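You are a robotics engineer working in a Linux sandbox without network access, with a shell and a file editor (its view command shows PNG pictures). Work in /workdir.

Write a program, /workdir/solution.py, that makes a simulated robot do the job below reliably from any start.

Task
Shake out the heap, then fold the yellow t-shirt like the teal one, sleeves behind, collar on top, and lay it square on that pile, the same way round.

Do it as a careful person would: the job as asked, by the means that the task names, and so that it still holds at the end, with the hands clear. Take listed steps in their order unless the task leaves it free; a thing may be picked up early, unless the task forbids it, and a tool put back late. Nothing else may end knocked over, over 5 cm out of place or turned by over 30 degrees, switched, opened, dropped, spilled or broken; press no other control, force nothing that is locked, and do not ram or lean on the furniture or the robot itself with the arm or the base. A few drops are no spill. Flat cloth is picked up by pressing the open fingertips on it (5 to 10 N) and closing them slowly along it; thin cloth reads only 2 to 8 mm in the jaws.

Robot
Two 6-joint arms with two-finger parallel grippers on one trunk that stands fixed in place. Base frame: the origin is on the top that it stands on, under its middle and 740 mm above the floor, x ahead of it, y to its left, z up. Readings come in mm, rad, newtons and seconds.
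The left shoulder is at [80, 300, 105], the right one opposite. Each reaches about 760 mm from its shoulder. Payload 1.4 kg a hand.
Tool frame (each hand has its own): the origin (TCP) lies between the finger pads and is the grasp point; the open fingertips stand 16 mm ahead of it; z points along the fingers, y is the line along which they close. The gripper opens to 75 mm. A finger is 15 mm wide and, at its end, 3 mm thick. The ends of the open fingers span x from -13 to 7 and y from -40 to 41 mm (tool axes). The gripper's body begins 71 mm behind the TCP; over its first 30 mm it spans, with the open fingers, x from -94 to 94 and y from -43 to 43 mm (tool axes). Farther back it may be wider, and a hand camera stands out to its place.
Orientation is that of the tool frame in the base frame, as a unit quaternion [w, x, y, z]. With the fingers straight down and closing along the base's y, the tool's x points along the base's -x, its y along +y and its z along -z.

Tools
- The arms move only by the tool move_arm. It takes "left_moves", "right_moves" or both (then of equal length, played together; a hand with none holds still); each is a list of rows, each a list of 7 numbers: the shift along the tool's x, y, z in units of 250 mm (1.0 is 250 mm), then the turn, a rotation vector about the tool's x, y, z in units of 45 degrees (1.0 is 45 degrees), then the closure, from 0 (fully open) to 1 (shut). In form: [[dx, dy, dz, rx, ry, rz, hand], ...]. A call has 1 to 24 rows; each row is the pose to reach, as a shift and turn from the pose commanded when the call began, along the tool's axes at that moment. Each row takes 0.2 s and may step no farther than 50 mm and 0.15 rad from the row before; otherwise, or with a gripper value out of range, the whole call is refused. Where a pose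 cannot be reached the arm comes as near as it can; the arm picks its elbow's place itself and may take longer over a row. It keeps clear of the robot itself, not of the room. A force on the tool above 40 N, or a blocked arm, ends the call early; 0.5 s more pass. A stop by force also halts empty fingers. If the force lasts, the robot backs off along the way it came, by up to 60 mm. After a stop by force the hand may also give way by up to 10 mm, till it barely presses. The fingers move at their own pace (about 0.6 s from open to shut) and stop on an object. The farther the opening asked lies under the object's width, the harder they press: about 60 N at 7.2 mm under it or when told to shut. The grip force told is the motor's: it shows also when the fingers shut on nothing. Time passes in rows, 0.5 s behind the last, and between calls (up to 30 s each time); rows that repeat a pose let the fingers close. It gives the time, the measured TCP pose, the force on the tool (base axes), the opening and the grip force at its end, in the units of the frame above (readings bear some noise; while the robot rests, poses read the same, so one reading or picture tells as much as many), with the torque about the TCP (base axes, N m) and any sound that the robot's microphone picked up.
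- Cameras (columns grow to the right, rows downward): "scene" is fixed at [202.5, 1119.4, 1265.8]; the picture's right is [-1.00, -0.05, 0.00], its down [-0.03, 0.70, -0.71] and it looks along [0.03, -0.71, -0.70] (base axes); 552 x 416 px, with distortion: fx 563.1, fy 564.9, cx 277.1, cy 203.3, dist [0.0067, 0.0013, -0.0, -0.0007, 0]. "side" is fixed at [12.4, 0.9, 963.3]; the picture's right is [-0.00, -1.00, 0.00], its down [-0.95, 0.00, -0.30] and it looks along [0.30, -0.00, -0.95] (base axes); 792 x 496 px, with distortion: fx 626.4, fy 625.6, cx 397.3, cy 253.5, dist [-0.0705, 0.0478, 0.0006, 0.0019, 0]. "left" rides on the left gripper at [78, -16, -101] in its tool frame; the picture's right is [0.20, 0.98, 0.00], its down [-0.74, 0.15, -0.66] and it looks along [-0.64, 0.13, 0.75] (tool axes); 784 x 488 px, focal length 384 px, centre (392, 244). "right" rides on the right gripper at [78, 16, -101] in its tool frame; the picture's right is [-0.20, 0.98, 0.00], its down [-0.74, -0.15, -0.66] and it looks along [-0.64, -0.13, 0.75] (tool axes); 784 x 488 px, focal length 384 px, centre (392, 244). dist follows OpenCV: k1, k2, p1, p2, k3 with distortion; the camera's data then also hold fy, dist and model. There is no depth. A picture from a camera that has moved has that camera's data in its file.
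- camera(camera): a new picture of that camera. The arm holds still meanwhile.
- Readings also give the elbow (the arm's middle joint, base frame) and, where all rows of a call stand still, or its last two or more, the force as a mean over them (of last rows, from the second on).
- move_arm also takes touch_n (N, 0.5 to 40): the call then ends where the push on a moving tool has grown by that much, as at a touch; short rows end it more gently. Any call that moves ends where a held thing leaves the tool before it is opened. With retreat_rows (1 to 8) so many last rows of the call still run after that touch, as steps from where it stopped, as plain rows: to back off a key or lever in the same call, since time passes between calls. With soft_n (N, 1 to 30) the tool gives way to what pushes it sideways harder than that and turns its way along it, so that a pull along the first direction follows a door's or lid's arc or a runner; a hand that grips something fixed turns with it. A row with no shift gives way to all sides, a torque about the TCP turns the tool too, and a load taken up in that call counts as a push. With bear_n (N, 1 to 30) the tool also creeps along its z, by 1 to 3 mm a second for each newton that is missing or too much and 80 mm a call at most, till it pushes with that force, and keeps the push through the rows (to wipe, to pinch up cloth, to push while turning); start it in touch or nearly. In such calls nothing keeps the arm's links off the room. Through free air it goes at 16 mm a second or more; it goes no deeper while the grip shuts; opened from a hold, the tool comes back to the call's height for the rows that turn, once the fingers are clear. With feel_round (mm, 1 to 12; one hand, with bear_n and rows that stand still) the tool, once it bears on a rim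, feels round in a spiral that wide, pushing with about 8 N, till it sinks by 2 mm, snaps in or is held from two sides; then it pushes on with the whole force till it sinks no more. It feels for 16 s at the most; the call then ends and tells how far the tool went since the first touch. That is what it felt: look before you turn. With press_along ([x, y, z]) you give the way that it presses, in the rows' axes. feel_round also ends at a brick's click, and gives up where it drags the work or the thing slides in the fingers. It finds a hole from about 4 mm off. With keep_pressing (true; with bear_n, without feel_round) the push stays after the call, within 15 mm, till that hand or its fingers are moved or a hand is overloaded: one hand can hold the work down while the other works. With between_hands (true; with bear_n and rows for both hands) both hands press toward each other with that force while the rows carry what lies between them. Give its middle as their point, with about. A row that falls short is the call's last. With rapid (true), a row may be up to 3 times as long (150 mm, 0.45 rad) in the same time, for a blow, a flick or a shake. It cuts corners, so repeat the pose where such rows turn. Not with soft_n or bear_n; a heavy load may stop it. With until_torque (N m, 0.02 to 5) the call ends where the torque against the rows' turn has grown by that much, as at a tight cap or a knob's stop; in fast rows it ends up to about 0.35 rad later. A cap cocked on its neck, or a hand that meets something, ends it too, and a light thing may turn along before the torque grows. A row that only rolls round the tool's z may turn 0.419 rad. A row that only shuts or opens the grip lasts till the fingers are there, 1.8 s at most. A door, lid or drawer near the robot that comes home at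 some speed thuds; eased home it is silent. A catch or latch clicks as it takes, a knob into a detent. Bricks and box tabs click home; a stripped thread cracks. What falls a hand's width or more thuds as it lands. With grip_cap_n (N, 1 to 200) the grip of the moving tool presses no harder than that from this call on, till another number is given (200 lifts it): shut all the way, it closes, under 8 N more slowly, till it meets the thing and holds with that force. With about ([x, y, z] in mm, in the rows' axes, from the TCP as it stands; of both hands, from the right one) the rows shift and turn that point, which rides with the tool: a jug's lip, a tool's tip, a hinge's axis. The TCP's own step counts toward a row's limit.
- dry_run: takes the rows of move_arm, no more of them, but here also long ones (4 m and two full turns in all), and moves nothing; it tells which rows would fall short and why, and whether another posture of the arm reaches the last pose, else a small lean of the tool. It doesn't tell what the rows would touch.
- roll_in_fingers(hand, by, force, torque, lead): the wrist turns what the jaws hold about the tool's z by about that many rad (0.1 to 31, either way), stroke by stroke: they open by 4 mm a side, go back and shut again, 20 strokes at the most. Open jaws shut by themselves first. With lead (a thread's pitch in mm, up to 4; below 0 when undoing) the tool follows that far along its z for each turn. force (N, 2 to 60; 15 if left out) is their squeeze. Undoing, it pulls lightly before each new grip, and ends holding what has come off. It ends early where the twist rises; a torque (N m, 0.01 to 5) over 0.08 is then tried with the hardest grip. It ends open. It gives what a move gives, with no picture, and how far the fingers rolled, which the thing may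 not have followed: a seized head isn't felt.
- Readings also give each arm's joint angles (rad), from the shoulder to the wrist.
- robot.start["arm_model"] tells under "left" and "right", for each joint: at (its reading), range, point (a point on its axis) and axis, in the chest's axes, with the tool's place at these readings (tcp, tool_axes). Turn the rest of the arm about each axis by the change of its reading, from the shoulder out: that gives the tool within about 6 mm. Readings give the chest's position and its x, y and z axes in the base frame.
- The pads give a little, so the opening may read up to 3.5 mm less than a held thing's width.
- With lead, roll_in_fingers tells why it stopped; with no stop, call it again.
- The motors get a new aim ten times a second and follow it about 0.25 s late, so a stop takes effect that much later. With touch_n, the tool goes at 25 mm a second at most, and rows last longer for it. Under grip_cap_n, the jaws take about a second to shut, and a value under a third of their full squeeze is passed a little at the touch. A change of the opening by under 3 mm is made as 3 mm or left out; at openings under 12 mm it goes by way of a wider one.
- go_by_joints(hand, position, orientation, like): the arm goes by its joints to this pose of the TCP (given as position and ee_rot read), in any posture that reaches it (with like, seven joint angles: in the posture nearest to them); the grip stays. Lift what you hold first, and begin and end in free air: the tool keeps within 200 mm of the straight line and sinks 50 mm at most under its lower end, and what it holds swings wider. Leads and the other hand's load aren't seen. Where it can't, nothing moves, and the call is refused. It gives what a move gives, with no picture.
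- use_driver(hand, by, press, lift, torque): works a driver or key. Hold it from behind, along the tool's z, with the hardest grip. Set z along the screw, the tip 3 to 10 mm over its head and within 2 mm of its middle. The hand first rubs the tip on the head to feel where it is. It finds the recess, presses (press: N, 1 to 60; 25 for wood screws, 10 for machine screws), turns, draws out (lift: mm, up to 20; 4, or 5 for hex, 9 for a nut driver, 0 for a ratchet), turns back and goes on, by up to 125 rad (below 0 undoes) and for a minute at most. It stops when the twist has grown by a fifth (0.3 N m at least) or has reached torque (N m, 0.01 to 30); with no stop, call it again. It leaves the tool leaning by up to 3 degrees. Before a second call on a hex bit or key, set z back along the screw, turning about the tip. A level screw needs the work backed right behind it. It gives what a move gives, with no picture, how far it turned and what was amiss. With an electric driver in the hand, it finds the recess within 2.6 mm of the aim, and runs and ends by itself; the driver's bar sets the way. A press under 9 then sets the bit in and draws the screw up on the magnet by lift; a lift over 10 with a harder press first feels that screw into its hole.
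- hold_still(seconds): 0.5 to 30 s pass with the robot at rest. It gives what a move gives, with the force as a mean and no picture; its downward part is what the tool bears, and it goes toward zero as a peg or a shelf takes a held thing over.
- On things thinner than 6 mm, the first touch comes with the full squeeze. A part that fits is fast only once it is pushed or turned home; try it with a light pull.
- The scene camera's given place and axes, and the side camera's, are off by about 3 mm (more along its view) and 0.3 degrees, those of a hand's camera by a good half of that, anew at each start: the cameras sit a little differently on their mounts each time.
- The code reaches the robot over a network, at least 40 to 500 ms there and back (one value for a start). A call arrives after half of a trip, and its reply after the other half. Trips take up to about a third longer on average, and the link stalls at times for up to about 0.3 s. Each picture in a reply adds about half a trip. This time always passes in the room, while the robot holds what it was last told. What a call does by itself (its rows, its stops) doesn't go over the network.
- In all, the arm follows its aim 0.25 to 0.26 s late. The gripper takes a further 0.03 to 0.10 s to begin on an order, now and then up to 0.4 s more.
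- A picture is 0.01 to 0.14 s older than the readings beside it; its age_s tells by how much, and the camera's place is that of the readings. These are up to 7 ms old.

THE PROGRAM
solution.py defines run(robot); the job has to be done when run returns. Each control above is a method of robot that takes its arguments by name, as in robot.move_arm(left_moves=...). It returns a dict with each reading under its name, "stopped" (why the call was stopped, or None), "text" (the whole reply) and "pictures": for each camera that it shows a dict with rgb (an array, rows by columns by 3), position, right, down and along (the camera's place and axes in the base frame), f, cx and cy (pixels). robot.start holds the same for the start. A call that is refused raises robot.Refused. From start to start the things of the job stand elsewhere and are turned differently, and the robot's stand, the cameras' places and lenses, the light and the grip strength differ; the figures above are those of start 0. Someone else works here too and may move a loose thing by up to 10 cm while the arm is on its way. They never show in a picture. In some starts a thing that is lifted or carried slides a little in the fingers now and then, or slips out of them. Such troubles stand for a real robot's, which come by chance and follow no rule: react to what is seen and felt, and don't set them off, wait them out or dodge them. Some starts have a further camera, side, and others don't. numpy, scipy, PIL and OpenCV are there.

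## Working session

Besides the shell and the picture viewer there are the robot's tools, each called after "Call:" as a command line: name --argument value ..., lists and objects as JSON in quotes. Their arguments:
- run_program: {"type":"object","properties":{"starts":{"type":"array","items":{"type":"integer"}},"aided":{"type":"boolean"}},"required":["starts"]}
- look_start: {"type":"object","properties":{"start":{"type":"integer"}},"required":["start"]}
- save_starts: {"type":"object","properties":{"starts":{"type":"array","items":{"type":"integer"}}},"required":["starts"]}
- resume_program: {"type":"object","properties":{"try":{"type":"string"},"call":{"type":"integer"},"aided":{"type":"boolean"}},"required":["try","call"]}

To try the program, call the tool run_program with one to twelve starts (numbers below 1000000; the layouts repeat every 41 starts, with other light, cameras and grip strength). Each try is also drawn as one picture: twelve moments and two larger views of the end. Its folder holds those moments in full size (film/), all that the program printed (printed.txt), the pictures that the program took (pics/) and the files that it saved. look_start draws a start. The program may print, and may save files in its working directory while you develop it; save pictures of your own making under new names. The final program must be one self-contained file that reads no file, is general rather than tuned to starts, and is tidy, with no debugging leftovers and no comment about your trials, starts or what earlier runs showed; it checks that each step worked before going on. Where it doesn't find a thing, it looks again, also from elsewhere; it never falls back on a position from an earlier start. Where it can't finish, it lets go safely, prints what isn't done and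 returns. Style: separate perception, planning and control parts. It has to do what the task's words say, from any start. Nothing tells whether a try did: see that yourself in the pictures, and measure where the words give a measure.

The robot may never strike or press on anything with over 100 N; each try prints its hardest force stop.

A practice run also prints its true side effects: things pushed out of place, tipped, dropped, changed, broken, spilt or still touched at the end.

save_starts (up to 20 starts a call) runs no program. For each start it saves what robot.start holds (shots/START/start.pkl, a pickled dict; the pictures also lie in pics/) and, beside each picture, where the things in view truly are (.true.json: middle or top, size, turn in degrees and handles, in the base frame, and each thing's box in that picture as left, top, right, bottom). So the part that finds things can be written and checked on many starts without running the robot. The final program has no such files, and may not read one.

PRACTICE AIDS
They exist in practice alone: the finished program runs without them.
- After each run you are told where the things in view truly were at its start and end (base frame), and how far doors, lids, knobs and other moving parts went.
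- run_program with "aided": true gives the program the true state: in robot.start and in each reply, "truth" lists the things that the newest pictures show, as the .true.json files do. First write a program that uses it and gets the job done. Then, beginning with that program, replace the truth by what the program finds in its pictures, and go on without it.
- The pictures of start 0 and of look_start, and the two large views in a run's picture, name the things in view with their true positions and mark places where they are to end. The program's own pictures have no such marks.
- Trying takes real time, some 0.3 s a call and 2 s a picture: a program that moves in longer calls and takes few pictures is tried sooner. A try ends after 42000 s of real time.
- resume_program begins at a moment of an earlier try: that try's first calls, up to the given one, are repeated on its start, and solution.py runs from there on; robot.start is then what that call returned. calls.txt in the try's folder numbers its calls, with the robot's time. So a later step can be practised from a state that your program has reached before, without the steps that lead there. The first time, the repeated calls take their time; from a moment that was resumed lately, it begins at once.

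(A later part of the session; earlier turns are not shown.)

View /workdir/tmp/a.png

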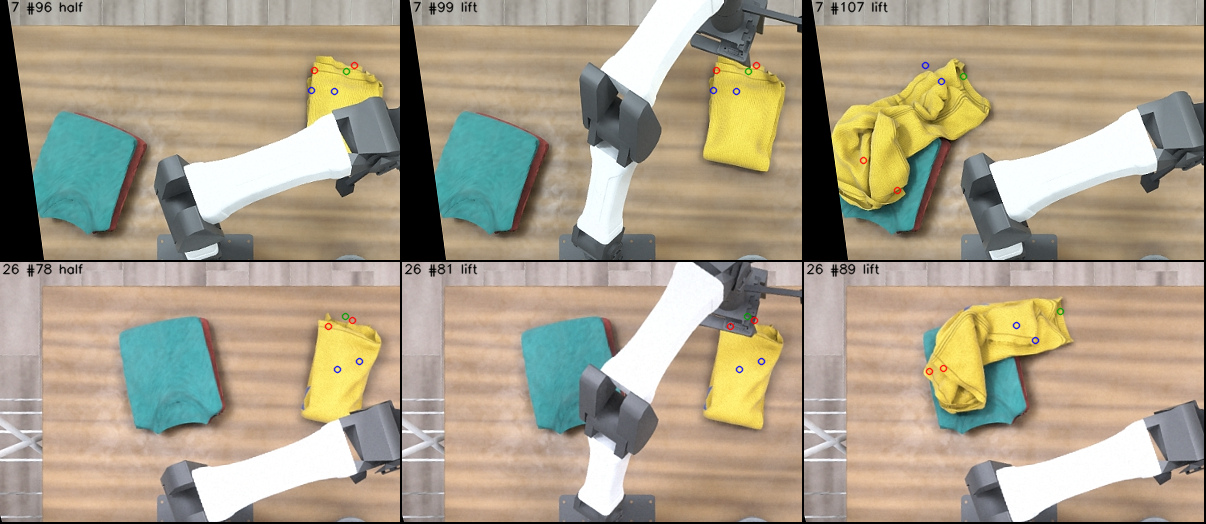

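```bash
cd /workdir && wc -l src/*.py dev/*.py && cat src/00_head.py src/10_vision.py src/15_shirt.py
```

```text
   51 src/00_head.py
   89 src/10_vision.py
  255 src/15_shirt.py
  173 src/20_arms.py
  222 src/30_plans.py
  210 src/40_control.py
  134 src/50_job.py
   59 dev/ctl0.py
   18 dev/data.py
   20 dev/e1.py
   10 dev/e10.py
   57 dev/e11.py
   26 dev/e2.py
   32 dev/e3.py
   32 dev/e4.py
   38 dev/e5.py
   17 dev/e6.py
   16 dev/e7.py
   14 dev/e8.py
   20 dev/e9.py
   41 dev/fake.py
   52 dev/hook.py
   31 dev/kin.py
    3 dev/lib.py
  176 dev/prim.py
   23 dev/show.py
    6 dev/steps.py
   40 dev/util.py
    3 dev/v1.py
   31 dev/view.py
 1899 total
"""Shake out a crumpled t-shirt, fold it like the ones on the pile and lay it on that pile.

Units are mm, rad and N in the robot's base frame, unless a name says otherwise.
"""
from dataclasses import dataclass, field, replace
from functools import cached_property
from itertools import groupby, product

import cv2
import numpy as np
from scipy import ndimage
from scipy.spatial import cKDTree
from scipy.spatial.transform import Rotation

cv2.setNumThreads(1)

HANDS = ("left", "right")
SIDE = {"left": 1, "right": -1}
AHEAD, LEFTWARD = np.array([1.0, 0.0]), np.array([0.0, 1.0])
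TABLE_END = 530.0
PILE_HEIGHT = 42.0
deg = np.radians


class GiveUp(Exception):
    """The job can't be finished; the message tells why."""


def unit(v):
    v = np.asarray(v, float)
    return v / max(np.linalg.norm(v), 1e-9)


def heading(v):
    return float(np.arctan2(v[1], v[0]))


def direction(angle):
    return np.array([np.cos(angle), np.sin(angle)])


def left_of(v):
    return np.array([-v[1], v[0]], float)


def wrap(angle):
    return (angle + np.pi) % (2 * np.pi) - np.pi


def at_height(xy, z):
    return np.array([xy[0], xy[1], z], float)


# ----------------------------------------------------------------------------------------------
# Perception: cameras and colours
# ----------------------------------------------------------------------------------------------

def project(picture, points):
    """Pixels of points in the base frame; those behind the camera land far outside."""
    offset = np.asarray(points, float) - picture["position"]
    depth = offset @ picture["along"]
    x, y = (offset @ picture[axis] / np.maximum(depth, 1.0) for axis in ("right", "down"))
    hidden = (depth <= 1.0) | (x * x + y * y > 2.0)
    if picture.get("dist") is not None:
        k1, k2, p1, p2, k3 = picture["dist"]
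        r2 = x * x + y * y
        gain = 1 + r2 * (k1 + r2 * (k2 + r2 * k3))
        x, y = (x * gain + 2 * p1 * x * y + p2 * (r2 + 2 * x * x),
                y * gain + 2 * p2 * x * y + p1 * (r2 + 2 * y * y))
    pixels = np.stack([picture["f"] * x + picture["cx"], picture.get("fy", picture["f"]) * y + picture["cy"]], -1)
    pixels[hidden] = -1e4
    return pixels


class Map:
    """A grid over the table as seen from above: rows run along -x and columns along -y."""

    FAR, NEAR, LEFT, RIGHT, CELL = 600.0, 0.0, 760.0, -520.0, 1.5
    SHAPE = (int((FAR - NEAR) / CELL), int((LEFT - RIGHT) / CELL))

    @classmethod
    def points(cls, cells):
        """Base x, y of (row, column) pairs."""
        return np.array([cls.FAR, cls.LEFT]) - cls.CELL * np.asarray(cells, float)

    @classmethod
    def cells(cls, points):
        return (np.array([cls.FAR, cls.LEFT]) - np.asarray(points, float)[..., :2]) / cls.CELL

    @classmethod
    def read(cls, layer, points):
        """The values of a layer of the map at these points."""
        cells = np.moveaxis(cls.cells(np.atleast_2d(points)), -1, 0)
        return ndimage.map_coordinates(layer.astype(np.float32), cells, order=1)

    @classmethod
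    def grid(cls):
        return cls.points(np.moveaxis(np.indices(cls.SHAPE), 0, -1))

    @classmethod
    def draw(cls, picture, height):
        """The picture laid on the level plane at this height, and which cells it covers."""
        pixels = project(picture, np.dstack([cls.grid(), np.full(cls.SHAPE, height)])).astype(np.float32)
        rgb = cv2.remap(picture["rgb"], pixels[..., 0], pixels[..., 1], cv2.INTER_CUBIC)
        rows, columns = picture["rgb"].shape[:2]
        return rgb, np.all((pixels >= 1) & (pixels <= [columns - 2, rows - 2]), axis=-1)


def chroma(rgb):
    """Log ratios red/green and green/blue, which hardly change with light and shade."""
    log = np.log(cv2.GaussianBlur(rgb.astype(np.float32), (0, 0), 0.8) + 4.0)
    return log[..., 0] - log[..., 1], log[..., 1] - log[..., 2]


def is_yellow(rgb):
    red, yellow = chroma(rgb)
    return (yellow - 0.6 * red > 0.46) & (red > -0.15)


def is_teal(rgb):
    red, yellow = chroma(rgb)
    return (red < -0.25) & (np.abs(yellow) < 0.35)


def is_blue(rgb):
    return chroma(rgb)[1] < -0.3


def dark_lines(rgb):
    """How strongly each cell lies on a thin dark line, such as a seam."""
    log = np.log(rgb[..., :2].astype(np.float32).sum(-1) + 4.0)
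    rr, rc, cc = (ndimage.gaussian_filter(log, 1.0, order=order) for order in ((2, 0), (1, 1), (0, 2)))
    return (rr + cc) / 2 + np.hypot((rr - cc) / 2, rc)


def largest_part(mask):
    labels, count = ndimage.label(mask)
    if count == 0:
        return mask
    return labels == 1 + np.argmax(np.bincount(labels.ravel())[1:])


# ----------------------------------------------------------------------------------------------
# Perception: outlines and the shirt's pattern
# ----------------------------------------------------------------------------------------------

@dataclass
class Outline:
    """Evenly spaced points of a rim, with their outward normals."""

    points: np.ndarray
    normals: np.ndarray

    @classmethod
    def of_polygon(cls, polygon, spacing=4.0):
        polygon = np.asarray(polygon, float)
        if cv2.contourArea(polygon.astype(np.float32), True) < 0:
            polygon = polygon[::-1]
        closed = np.vstack([polygon, polygon[:1]])
        way = np.r_[0, np.cumsum(np.linalg.norm(np.diff(closed, axis=0), axis=1))]
        points = np.stack([np.interp(np.arange(0, way[-1], spacing), way, closed[:, k]) for k in range(2)], -1)
        along = np.roll(points, -2, 0) - np.roll(points, 2, 0)
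        return cls(points, along[:, ::-1] * [1, -1] / np.maximum(np.linalg.norm(along, axis=1, keepdims=True), 1e-6))

    @classmethod
    def of_half(cls, half):
        """The outline that is made of this half and its mirror image."""
        return cls.of_polygon(np.vstack([half, np.array(half)[::-1] * [1, -1]]))

    @classmethod
    def of_mask(cls, mask):
        contours = cv2.findContours(mask.astype(np.uint8), cv2.RETR_EXTERNAL, cv2.CHAIN_APPROX_NONE)[0]
        cells = max(contours, key=len)[:, 0, ::-1].astype(float)
        return cls.of_polygon(Map.points(ndimage.gaussian_filter1d(cells, 1.5, axis=0, mode="wrap")))

    def where(self, test):
        """The part whose two coordinates pass the test."""
        chosen = test(*self.points.T)
        return Outline(self.points[chosen], self.normals[chosen])


class Cut:
    """The flat shirt's pattern: u runs from the hem's middle to the collar, v to the left."""

    HALF_WIDTH, LENGTH, HEM_SEAM = 160.0, 436.0, 15.0
    FOLDED_LENGTH, FOLDED_WIDTH = 229.0, 189.0
    HEM_CORNER, ARMPIT, SHOULDER = (0.0, HALF_WIDTH), (257.0, HALF_WIDTH), (401.0, 134.0)
    CUFF_LOW, CUFF_TOP = (247.0, 199.0), (331.0, 248.0)
    NECK = [(429.0, 60.0), (LENGTH, 52.0), (426.0, 37.0)]
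    WHOLE = Outline.of_half([HEM_CORNER, ARMPIT, CUFF_LOW, CUFF_TOP, (368.0, 198.0), SHOULDER, *NECK])
    HEM = WHOLE.where(lambda u, v: u < 130)
    TOP = WHOLE.where(lambda u, v: u > 240)
    BODY = WHOLE.where(lambda u, v: (u < 235) | (np.abs(v) < 140))
    FOLDED = Outline.of_half([(LENGTH - FOLDED_LENGTH, FOLDED_WIDTH / 2), (414.0, FOLDED_WIDTH / 2), *NECK])


@dataclass
class Placing:
    """Where the pattern lies: a point (u, v) of it is at origin + axes @ (u, v)."""

    origin: np.ndarray
    axes: np.ndarray
    score: float = 0.0

    def at(self, point, side=1):
        return self.origin + (np.asarray(point, float) * [1, side]) @ self.axes.T

    @property
    def up(self):
        return unit(self.axes[:, 0])

    @property
    def across(self):
        return left_of(self.up)


class Matcher:
    """Fits parts of the pattern to a rim."""

    NORMAL_WEIGHT = 14.0

    def __init__(self, rim):
        self.rim = rim
        self.tree = cKDTree(np.c_[rim.points, self.NORMAL_WEIGHT * rim.normals])

    def fit(self, part, stiffness=3.0):
        fits = [self.refine(guess, part, stiffness) for guess in self._guesses(part)]
        return max(fits, key=lambda placing: placing.score)

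    def _guesses(self, part, cell=12.0, count=8):
        """Pairs of rim points that face the same way vote for where the pattern lies."""
        points, normals = part.points[::2], part.normals[::2]
        middle, found = points.mean(0), []
        for angle in np.radians(np.arange(0, 360, 6)):
            turn = np.array([direction(angle), left_of(direction(angle))]).T
            ours, theirs = np.nonzero(normals @ turn.T @ self.rim.normals.T > 0.94)
            if len(ours) == 0:
                continue
            cells = np.round((self.rim.points[theirs] - (points[ours] - middle) @ turn.T) / cell).astype(int)
            low = cells.min(0)
            votes = np.zeros(np.ptp(cells, axis=0) + 1)
            np.add.at(votes, tuple((cells - low).T), 1)
            votes = ndimage.gaussian_filter(votes, 0.7, mode="constant")
            best = np.unravel_index(np.argmax(votes), votes.shape)
            found.append(Placing((best + low) * cell - turn @ middle, turn, votes[best]))
        return sorted(found, key=lambda placing: -placing.score)[:count]

    def misses(self, placing, part):
        """For each point of the part: how far off the rim is, and which point of it is nearest."""
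        return self.tree.query(np.c_[placing.at(part.points), self.NORMAL_WEIGHT * part.normals @ placing.axes.T])

    def refine(self, placing, part, stiffness=3.0):
        """Slide, turn and slightly shear the pattern till the part lies on the rim."""
        middle = part.points.mean(0)
        spread = (part.points - middle) / 100.0
        values = np.r_[placing.at(middle), 100.0 * placing.axes.ravel()]
        rigid = np.vstack([0.3 * np.eye(6), stiffness * np.array([[0, 0, 1, 0, 0, -1], [0, 0, 0, 1, 1, 0]]) / 2 ** 0.5])
        for reach in (20, 20, 14, 14, 10, 10, 7, 7):
            misses, nearest = self.misses(placing, part)
            normals, targets = self.rim.normals[nearest], self.rim.points[nearest]
            weights = 1 / (1 + (misses / reach) ** 4)
            terms = np.c_[normals, normals[:, :1] * spread, normals[:, 1:] * spread] * weights[:, None]
            cos, sin = unit([values[2] + values[5], values[4] - values[3]])
            scale = stiffness * np.array([0, 0, cos, -sin, sin, cos]) / 2 ** 0.5
            values = np.linalg.lstsq(
                np.vstack([terms, rigid, scale]),
                np.r_[np.sum(normals * targets, 1) * weights, 0.3 * values, 0, 0, 100.0 * stiffness * 2 ** 0.5],
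                rcond=None)[0]
            axes = values[2:].reshape(2, 2) / 100.0
            placing = Placing(values[:2] - axes @ middle, axes)
        return replace(placing, score=float(np.mean(self.misses(placing, part)[0] < 9.0)))


@dataclass
class Box:
    """The rectangle of a folded shirt; `up` points to its collar."""

    middle: np.ndarray
    up: np.ndarray
    length: float
    width: float
    overhang: float = 0.0

    @property
    def across(self):
        return left_of(self.up)

    def at(self, along, across=0.0):
        return self.middle + along * self.up + across * self.across

    def offsets(self, other):
        """How far the middles of this box's four edges lie from the other's, across those edges."""
        shift = self.middle - other.middle
        return np.array([shift @ axis + sign * (ours - theirs) / 2 for sign in (1, -1) for axis, ours, theirs in
                         ((other.up, self.length, other.length), (other.across, self.width, other.width))])


# ----------------------------------------------------------------------------------------------
# Perception: the cloth on the table
# ----------------------------------------------------------------------------------------------

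class Cloth:
    """A shirt of one colour as one or more pictures show it, taken to lie at one height."""

    LEAST_AREA = 4000.0

    def __init__(self, pictures, colour, height):
        self.colour, self.height = colour, height
        views = [Map.draw(picture, height) for picture in pictures]
        self.rgb = views[-1][0]
        self.seen = np.any([seen for _, seen in views], axis=0)
        coloured = np.any([colour(rgb) & seen for rgb, seen in views], axis=0)
        self.mask = ndimage.binary_fill_holes(largest_part(ndimage.binary_opening(coloured, iterations=2)))
        self.points = Map.points(np.argwhere(self.mask))
        self.area = len(self.points) * Map.CELL ** 2

    @property
    def found(self):
        return self.area > self.LEAST_AREA

    @cached_property
    def rim(self):
        """The outline, without the stretches where the pictures end."""
        inside = ndimage.binary_erosion(self.seen, iterations=4, border_value=1)
        return Outline.of_mask(self.mask).where(lambda x, y: Map.read(inside, np.c_[x, y]) > 0.5)

    @cached_property
    def matcher(self):
        return Matcher(self.rim)

    def has_moved(self, picture):
        """Whether a later picture shows this cloth where it was not; hidden parts don't count."""
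        rgb, seen = Map.draw(picture, self.height)
        away = ndimage.distance_transform_edt(~self.mask) * Map.CELL
        fresh = self.colour(rgb) & seen & (away > 10) & (away < 110) & (Map.grid()[..., 0] < TABLE_END)
        return ndimage.binary_opening(fresh, iterations=2).sum() * Map.CELL ** 2 > 600

    def covers(self, points):
        return Map.read(self.mask, points) > 0.5

    def shows_print(self):
        return (is_blue(self.rgb) & self.mask).sum() * Map.CELL ** 2 > 700

    def shows_hem(self, placing):
        """Whether the hem's seam runs along the pattern's hem; a folded edge has none."""
        v, u = np.meshgrid(np.linspace(-125, 125, 50), np.arange(Cut.HEM_SEAM - 8, Cut.HEM_SEAM + 20, 1.0))
        lines = dark_lines(self.rgb)
        near, plain = (Map.read(lines, placing.at(np.dstack([u + shift, v]))).reshape(len(u), 10, 5).mean(2).max(0)
                       for shift in (0, 50))
        return np.mean(near > 1.8 * np.median(plain)) > 0.75

    def inward(self, point, radius=35.0):
        """The way into the cloth from a point of its rim."""
        distances = np.linalg.norm(self.points - point, axis=1)
        return unit(self.points[distances < distances.min() + radius].mean(0) - point)

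    def outermost(self, near, outward, radius=50.0):
        """Of the rim's points near a place, the one that lies farthest out."""
        distances = np.linalg.norm(self.rim.points - near, axis=1)
        points = self.rim.points[distances < distances.min() + radius]
        return points[np.argmax(points @ outward)]

    def corners(self):
        """The rim's corners, the sharpest first."""
        fill = Map.read(ndimage.gaussian_filter(self.mask.astype(np.float32), 22.0 / Map.CELL), self.rim.points)
        corners = []
        for point in self.rim.points[np.argsort(fill)][:len(fill) // 2]:
            if all(np.linalg.norm(point - other) > 70 for other in corners):
                corners.append(point)
        return corners

    def ends(self):
        """The two points that lie farthest apart."""
        gaps = np.linalg.norm(self.rim.points[:, None] - self.rim.points, axis=-1)
        return self.rim.points[list(np.unravel_index(np.argmax(gaps), gaps.shape))]

    def box(self, up):
        """The rectangle round the cloth whose length runs about along `up`."""
        for reach in (0.5, 0.3):
            angles = wrap(4 * (np.arctan2(*self.rim.normals.T[::-1]) - heading(up))) / 4
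            up = direction(heading(up) + np.median(angles[np.abs(angles) < reach]))
        edges, overhangs = [], []
        for outward, share in ((up, 95), (-up, 70), (left_of(up), 70), (-left_of(up), 70)):
            reaches = self.rim.points @ outward
            facing = (self.rim.normals @ outward > 0.7) & (reaches > np.median(self.points @ outward))
            edges.append(np.percentile(reaches[facing], share) if facing.any() else reaches.max())
            overhangs.append(reaches.max() - edges[-1])
        middle = (up * (edges[0] - edges[1]) + left_of(up) * (edges[2] - edges[3])) / 2
        return Box(middle, up, edges[0] + edges[1], edges[2] + edges[3], max(overhangs))

    def folded_box(self):
        """The rectangle of a neatly folded shirt, its collar found by the neck's notch; None if it isn't one."""
        placing = self.matcher.fit(Cut.FOLDED, stiffness=12.0)
        middle = placing.at((Cut.LENGTH - Cut.FOLDED_LENGTH / 2, 0))
        return Box(middle, placing.up, Cut.FOLDED_LENGTH, Cut.FOLDED_WIDTH) if placing.score > 0.45 else None
```

```bash
cd /workdir && cat src/20_arms.py src/30_plans.py
```

```text
# ----------------------------------------------------------------------------------------------
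# Planning: the arms' kinematics
# ----------------------------------------------------------------------------------------------

OPEN, SHUT = 0.0, 1.0
FULL_GAP = 75.0
TIP_AHEAD = 16.0


def grip_for(gap):
    return float(np.clip(1 - gap / FULL_GAP, OPEN, SHUT))


def tool_axes(yaw, lean=0.0, toward=None):
    """Fingers down and closing across `yaw`; then their tips lean toward a heading (`yaw` if none)."""
    hinge = -left_of(direction(yaw if toward is None else toward))
    return turned(Rotation.from_euler("ZY", [yaw, np.pi]).as_matrix(), lean * at_height(hinge, 0.0))


def yaw_of(axes):
    """The yaw that the tool has once it is stood upright."""
    hinge = np.cross(axes[:, 2], [0.0, 0.0, -1.0])
    upright = turned(axes, unit(hinge) * np.arctan2(np.linalg.norm(hinge), -axes[2, 2]))
    return heading(-upright[:, 0])


def turn_between(a, b):
    """The rotation vector that takes the axes a to the axes b, in the base frame."""
    return Rotation.from_matrix(b @ a.T).as_rotvec()


def turned(axes, rotvec):
    return Rotation.from_rotvec(rotvec).as_matrix() @ axes


@dataclass
class Pose:
    position: np.ndarray
    axes: np.ndarray
    grip: float = OPEN

    def moved(self, shift):
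        return replace(self, position=self.position + np.asarray(shift, float))


@dataclass
class Grasp:
    """A pose on the surface under the cloth, its yaw, and the yaw that would have suited the cloth best."""

    pose: Pose
    yaw: float
    ideal_yaw: float


@dataclass
class Waypoint:
    """Poses for one hand or both, and how to get there: in rows of `step` mm, or in so many rows."""

    poses: dict
    step: float = 48.0
    rows: int = 0
    swing: bool = False
    rapid: bool = False


class Arm:
    """The kinematics of one arm, from the model that the robot gives."""

    JOINTS = [0, 1, 3, 4, 5, 6]
    LIMIT_MARGIN = np.array([0.1, 0.1, 0.1, 0.05, 0.3, 0.06])
    STRAIGHTEST_ELBOW = 0.62
    WIDEST_ROLL = deg(112)

    def __init__(self, model, chest):
        self.rest = np.array(model["at"])[self.JOINTS]
        limits = np.array(model["range"])[self.JOINTS]
        self.low, self.high = limits[:, 0] + self.LIMIT_MARGIN, limits[:, 1] - self.LIMIT_MARGIN
        self.low[2] = self.STRAIGHTEST_ELBOW
        self.points = np.array(model["point"])[self.JOINTS] + chest
        self.axes = np.array([unit(a) for a in np.array(model["axis"])[self.JOINTS]])
        self.cross = [np.cross(np.eye(3), a) for a in self.axes]
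        self.tcp = np.array(model["tcp"]) + chest
        self.tool = Rotation.from_matrix(np.array(model["tool_axes"]).T).as_matrix()
        self.foot = self.points[0, :2]

    def forward(self, joints):
        """The TCP, the tool's axes, and a point and the axis of each joint."""
        rot, shift, points, axes = np.eye(3), np.zeros(3), [], []
        for point, axis, k, angle in zip(self.points, self.axes, self.cross, joints - self.rest):
            points.append(rot @ point + shift)
            axes.append(rot @ axis)
            step = np.eye(3) + np.sin(angle) * k + (1 - np.cos(angle)) * k @ k
            shift = shift + rot @ (point - step @ point)
            rot = rot @ step
        return rot @ self.tcp + shift, rot @ self.tool, np.array(points), np.array(axes)

    def nearest(self, pose, seed=None):
        """The reachable pose nearest to this one; the position counts before the turn.

        Gives its joints, the pose, and by how much (mm, rad) it falls short.
        """
        joints, weight = np.clip(self._seed(pose) if seed is None else seed, self.low, self.high), 20.0
        for _ in range(40):
            tcp, tool, points, axes = self.forward(joints)
            error = np.r_[pose.position - tcp, weight * turn_between(tool, pose.axes)]
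            jacobian = np.r_[np.cross(axes, tcp - points).T, weight * axes.T]
            free = np.ones(6, bool)
            while True:
                j = jacobian * free
                step = np.linalg.solve(j.T @ j + 40 * np.eye(6), j.T @ error)
                blocked = free & (((joints <= self.low) & (step < 0)) | ((joints >= self.high) & (step > 0)))
                if not blocked.any():
                    break
                free &= ~blocked
            size = np.abs(step).max()
            if size < 1e-3:
                break
            joints = np.clip(joints + step * min(1.0, 0.3 / size), self.low, self.high)
        short = np.linalg.norm(error[:3]), np.linalg.norm(error[3:]) / weight
        if short[0] > 1.0 or short[1] > 0.005:
            pose = Pose(tcp if short[0] > 1.0 else pose.position, tool, pose.grip)
        return joints, pose, short

    def _seed(self, pose):
        """A posture with the arm swung toward the pose and the hand rolled toward it."""
        seed = self.rest.copy()
        bearing = self.bearing(pose.position)
        seed[0] += self.axes[0, 2] * bearing
        seed[5] += self.axes[5, 2] * wrap(yaw_of(pose.axes) - bearing)
        return seed

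    def bearing(self, point):
        return heading(np.asarray(point[:2]) - self.foot)

    def distance(self, point):
        return float(np.linalg.norm(np.asarray(point[:2]) - self.foot))

    def reaches(self, pose):
        shift, turn = self.nearest(pose)[2]
        return shift < 1.5 and turn < 0.02

    def stance(self, position, yaw, grip=SHUT, least_lean=0.0):
        """The most upright pose there: the tool leans outward when far or high, inward near the arm's foot."""
        bearing = self.bearing(position)
        yaw = bearing + np.clip(yaw - bearing, -self.WIDEST_ROLL, self.WIDEST_ROLL)
        least = least_lean - 28.0 * np.clip((175.0 - self.distance(position)) / 70.0, 0.0, 1.0)
        for lean in np.arange(least, 101.0, 5.0):
            pose = Pose(np.array(position, float), tool_axes(yaw, deg(lean), bearing), grip)
            if self.reaches(pose):
                break
        return pose

    def grasp(self, point, line, later=(), floor=0.0):
        """The best way to pinch at a point with the jaws' faces along the heading `line`, or None.

        Both fingertips stay level. `later` holds the (place, turn) pairs that the hand has to get to afterwards.
        """
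        bearing, options = self.bearing(point), []
        for ideal in (bearing + wrap(line - bearing), bearing + wrap(line + np.pi - bearing)):
            twist = max([0.0] + [abs(ideal + turn - self.bearing(place)) - self.WIDEST_ROLL for place, turn in later])
            for skew, lean in product(deg(np.arange(-60, 61, 7.5)), deg([0, 10, 20, 28, 35])):
                roll = ideal + skew - bearing
                camera_on_foot = self.distance(point) < 175 and abs(roll) < deg(45)
                if abs(roll) <= self.WIDEST_ROLL and not camera_on_foot:
                    cost = abs(skew) + 0.5 * lean + 0.1 * abs(roll) + 0.7 * twist
                    options.append((cost, ideal + skew, lean * np.sign(np.cos(roll)), ideal))
        for _, yaw, lean, ideal in sorted(options)[:90]:
            pose = Pose(at_height(point, floor), tool_axes(yaw, lean))
            if all(self.reaches(pose.moved([0, 0, z])) for z in (10, 50)):
                return Grasp(pose, yaw, ideal)
        return None


# ----------------------------------------------------------------------------------------------
# Planning: what the hands do with the cloth
# ----------------------------------------------------------------------------------------------

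@dataclass
class Plan:
    """Pinch with jaws that open by `bite`, follow the path, and draw off by the shifts in `away`."""

    name: str
    grasps: dict
    path: list
    away: dict
    bite: float = 44.0
    hover: float = 120.0
    approach: list = field(default_factory=list)
    retreat: list = field(default_factory=list)


def arc(start, end, part, end_height, rise):
    """A point on the bow along which an edge is folded over."""
    angle, way = np.pi * part, np.subtract(end, start)
    height = 26.0 + part * (end_height - 26.0) + rise * np.linalg.norm(way) / 2 * np.sin(angle)
    return at_height(start + way * (1 - np.cos(angle)) / 2, height)


class Spreading:
    """Plans that take the shirt from any state toward lying flat, face down, its collar away from the robot."""

    HEM_PLACE = np.array([130.0, 0.0])
    SLEEVE_STYLE = 0

    def __init__(self, arms):
        self.arms = arms

    def drag(self, cloth, corner):
        """Lift the shirt by one corner so that it drops open, and draw it out toward the left."""
        inward = cloth.inward(corner)
        point, line = corner + 12.0 * inward, heading(inward) + np.pi / 2
        hand = "right" if point[1] < 40 else "left"
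        start, end = {"right": ((450.0, -340.0), (320.0, 120.0)), "left": ((330.0, -250.0), (320.0, 120.0))}[hand]
        arm, turn = self.arms[hand], wrap(-2 * line) / 2
        grasp = arm.grasp(point, line, [(end, turn)])
        if grasp is None:
            return None

        def at(place, height, part):
            place = at_height(place, height)
            return Waypoint({hand: arm.stance(place, grasp.yaw + part * (grasp.ideal_yaw + turn - grasp.yaw))})

        along = np.subtract(end, start)
        path = [at((point + start) / 2, 250, 0), at(start, 490, 0.2), at(start + 0.12 * along, 380, 0.3),
                at(start + 0.7 * along, 90, 0.8), at(end, 28, 1)]
        return Plan("drag", {hand: grasp}, path, {hand: 28.0 * unit(along)}, bite=38.0)

    def by_ends(self, cloth, ends):
        """Shake the shirt by two ends, such as the sleeves."""
        left, right = sorted(ends, key=lambda point: -point[1])
        width = min(np.linalg.norm(left - right) - 38.0, 435.0)
        inward = {"left": cloth.inward(left), "right": cloth.inward(right)}
        return self._hang("ends", {"left": left, "right": right}, inward, width, 350.0, (188.0, -45.0), shake=True)

    def by_hem(self, cloth, placing):
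        """Hang the shirt by the corners of its hem."""
        corners, inward = {}, {}
        for hand, side in zip(HANDS, sorted((1, -1), key=lambda side: -side * placing.across[1])):
            inward[hand] = unit(placing.up - side * placing.across)
            corners[hand] = cloth.outermost(placing.at(Cut.HEM_CORNER, side), -inward[hand], 30.0)
        return self._hang("hem", corners, inward, 296.0, Cut.LENGTH, self.HEM_PLACE + [20.0, 0.0], shake=False)

    def _hang(self, name, corners, inward, width, length, end, shake):
        """Lift the shirt taut between the hands, take it out over the table's edge and draw it back to `end`."""
        points = {hand: corners[hand] + 14.0 * inward[hand] for hand in HANDS}
        between = points["left"] - points["right"]
        if unit(between)[1] < 0.4:
            return None
        turns_over = (inward["left"] + inward["right"]) @ left_of(between) > 0
        grasps, yaws = {}, {}
        for hand, side in SIDE.items():
            slant = wrap(2 * (heading(inward[hand]) + np.pi / 2 - heading(between))) / 2
            if shake and self.SLEEVE_STYLE == 2:
                slant = 0.0
            line, y = heading(between) + slant, end[1] + side * width / 2
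            turns = np.pi / 2 - line + np.array([0.0, -slant if turns_over else slant])
            if shake and self.SLEEVE_STYLE == 1:
                turns = np.pi / 2 - line + np.array([slant, slant])
            grasps[hand] = self.arms[hand].grasp(points[hand], line, [((450.0, y), turns[0]), ((end[0], y), turns[1])])
            if grasps[hand] is None:
                return None
            yaws[hand] = grasps[hand].ideal_yaw + turns

        def at(x, z, part=0.0, apart=width, level=False, **pace):
            poses = {}
            for hand, side in SIDE.items():
                arm, place = self.arms[hand], np.array([x, end[1] + side * apart / 2, z])
                poses[hand] = arm.stance(place, np.dot((1 - part, part), yaws[hand]), least_lean=88.0 * level)
            return Waypoint(poses, **pace)

        top, first_x = length + 35.0, np.clip((points["left"][0] + points["right"][0]) / 2 - 80.0, 300.0, 400.0)
        path = [at(first_x, 260, apart=min(width, np.linalg.norm(between)) - 10), at(420, top, level=True)]
        if shake:
            path += [at(420 + x, top + z, level=True, rows=1, rapid=True)
                     for x, z in ((50, -60), (-50, 20), (50, -60), (-50, 20), (0, 0))]
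        beyond = TABLE_END + 45.0
        path += [at(beyond, top - 30), at(beyond, 170), at(480, 80, 0.3), at(300, 45, 0.7), at(end[0], 26, 1)]
        away = {hand: (-8.0, side * 24.0) if shake else (-20.0, side * 16.0) for hand, side in SIDE.items()}
        return Plan(name, grasps, path, away, bite=42.0)


class Folding:
    """Plans that fold the flat shirt, which lies face down with its collar away, and put it on the pile."""

    FOLD_LINE = 90.0
    HEM_SHORT = 26.0
    PACKET_PLACE = np.array([325.0, 30.0])
    TAB = 40.0

    def __init__(self, arms):
        self.arms = arms

    def side(self, cloth, placing, side):
        """Fold one side in: its own arm takes it at the shoulder, the other one reaches over to the hem."""
        far, near = HANDS[::side]
        outward, up = side * placing.across, heading(placing.up)
        diagonal = unit(outward - placing.up)
        starts = {near: cloth.outermost(placing.at(Cut.HEM_CORNER, side), diagonal, 30.0) - 15.0 * diagonal,
                  far: self._shoulder_point(cloth, placing, side)}
        middles = {near: placing.at((10.0, 0.0)), far: placing.at((380.0, 0.0))}
        offsets = {near: Cut.HALF_WIDTH - 14.0, far: (starts[far] - middles[far]) @ outward}
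        ends = {h: starts[h] + outward * (2 * self.FOLD_LINE - offsets[h] - (starts[h] - middles[h]) @ outward)
                for h in HANDS}
        grasp = self.arms[far].grasp(starts[far], up - side * deg(35), [(ends[far], side * deg(65))])
        if grasp is None:
            return None

        def near_pose(position, part):
            yaw = up + side * deg(45 - 60 * part)
            return Pose(position, tool_axes(yaw, deg(25), up + side * deg(60 + 20 * part)), SHUT)

        path = [Waypoint({near: near_pose(arc(starts[near], ends[near], part, 30.0, 0.9), part),
                          far: self.arms[far].stance(arc(starts[far], ends[far], part, 36.0, 0.85),
                                                     grasp.yaw + part * side * deg(65))})
                for part in np.linspace(0.1, 1.0, 10)]
        grasps = {far: grasp, near: Grasp(near_pose(at_height(starts[near], 0.0), 0.0), 0.0, 0.0)}
        waiting = Pose(np.array([200.0, -side * 50.0, 130.0]), tool_axes(side * deg(45), deg(25)), grip_for(40.0))
        clear = self.arms[far].stance(at_height(starts[far] + 30.0 * outward, 130.0), up, grip_for(40.0))
        aside = [Waypoint({near: waiting, far: clear}, swing=True)]
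        return Plan("side", grasps, path, {h: -30.0 * outward for h in HANDS}, 40.0, 80.0, aside, aside)

    @staticmethod
    def _shoulder_point(cloth, placing, side):
        """A point at the top edge, as far out as the sleeve lies spread."""
        shoulder, cuff = placing.at(Cut.SHOULDER, side), placing.at(Cut.CUFF_TOP, side)
        along = unit(cuff - shoulder)
        inward = side * left_of(along)
        reach = next((d for d in (50.0, 35.0, 20.0) if cloth.covers(shoulder + (d + 10) * along + 14 * inward)[0]), 0.0)
        probe = shoulder + reach * along + np.arange(-15.0, 30.0)[:, None] * inward
        return probe[np.argmax(cloth.covers(probe))] + 13.0 * inward

    def _side_by_side(self, hand, position, up, grip=SHUT):
        """A pose for hands that work close together: the wrists lean apart, and back as far as the reach asks."""
        axes = tool_axes(heading(up) - SIDE[hand] * deg(100), deg(30), heading(up) - SIDE[hand] * np.pi / 2)
        for lean in np.arange(0.0, 60.0, 5.0):
            pose = Pose(position, turned(axes, -deg(lean) * at_height(left_of(up), 0.0)), grip)
            if self.arms[hand].reaches(pose):
                break
        return pose

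    def half(self, cloth, strip):
        """Fold the hem up to the shoulders, holding both flaps."""
        starts, ends, grasps = {}, {}, {}
        for hand, side in SIDE.items():
            probe = strip.at(-strip.length / 2, side * 62.0) + np.arange(-30.0, 40.0)[:, None] * strip.up
            starts[hand] = probe[np.argmax(cloth.covers(probe))] + 12.0 * strip.up
            ends[hand] = strip.at(strip.length / 2 - self.HEM_SHORT - 8.0, side * 62.0)
            grasps[hand] = Grasp(self._side_by_side(hand, at_height(starts[hand], 0.0), strip.up), 0.0, 0.0)
        path = [Waypoint({h: self._side_by_side(h, arc(starts[h], ends[h], part, 42.0, 0.62), strip.up) for h in HANDS})
                for part in np.linspace(0.0, 1.0, 15)[1:]]
        above = [Waypoint({h: self._side_by_side(h, at_height(strip.at(x, SIDE[h] * 110.0), 130.0), strip.up, 0.5)
                           for h in HANDS}, swing=True) for x in (-strip.length / 2 + 60.0, strip.length / 2 - 80.0)]
        return Plan("half", grasps, path, {h: 22.0 * strip.up for h in HANDS}, 42.0, 80.0, above[:1], above[1:])

    def slide(self, packet):
        """Waypoints that press on the folded shirt and slide it to where the left hand can take its collar end."""
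        def at(box, across, height, **pace):
            return Waypoint({h: self._side_by_side(h, at_height(box.at(50.0 - box.length / 2, side * across), height),
                                                   box.up) for h, side in SIDE.items()}, **pace)

        goal = replace(packet, middle=self.PACKET_PLACE, up=direction(deg(-6)))
        return [at(packet, 100, 120, swing=True), at(packet, 62, 50), at(packet, 62, 16, rows=2),
                at(goal, 62, 16, step=25.0), at(goal, 62, 60), at(goal, 100, 120)]

    def lift(self, packet, floor=0.0):
        """Take the folded shirt by its collar end and lift it till it hangs clear of the pile's height."""
        arm, length = self.arms["left"], packet.length - self.TAB
        line = heading(packet.up) + np.pi / 2
        grasp = arm.grasp(packet.at(packet.length / 2 - 22.0), line, [((150.0, 500.0), deg(90) - line % np.pi)], floor)
        if grasp is None:
            return None
        foot, tip = packet.at(-packet.length / 2), floor + TIP_AHEAD + 10.0
        places = [at_height(foot + length * np.cos(angle) * packet.up, tip + length * np.sin(angle))
                  for angle in deg([20, 45, 70])] + [at_height(foot + 50.0 * packet.up, self._clear_height(packet))]
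        path = [Waypoint({"left": arm.stance(place, grasp.yaw)}, step=30.0) for place in places]
        return Plan("lift", {"left": grasp}, path, {"left": (0.0, 0.0)}, bite=60.0)

    def _clear_height(self, packet):
        return PILE_HEIGHT + packet.length - self.TAB + TIP_AHEAD + 50.0

    def lay(self, lift, packet, pile):
        """Waypoints that set the hanging fold on the pile's closed end and lay the shirt down, collar on top."""
        arm, length = self.arms["left"], packet.length - self.TAB
        yaw = lift.grasps["left"].yaw + wrap(2 * (heading(pile.up) - heading(packet.up))) / 2
        foot, tip = pile.at(-packet.length / 2), PILE_HEIGHT + TIP_AHEAD

        def at(along, height, **pace):
            return Waypoint({"left": arm.stance(at_height(foot + along * pile.up, height), yaw)}, **pace)

        clear = self._clear_height(packet)
        return [at(0, clear, step=32.0, swing=True), at(0, clear, rows=3), at(4, tip + length + 8, step=16.0),
                at(0.25 * length, tip + 0.92 * length, step=18.0), at(0.72 * length, tip + 0.48 * length, step=22.0),
                at(length, tip + 22, step=16.0)]
```

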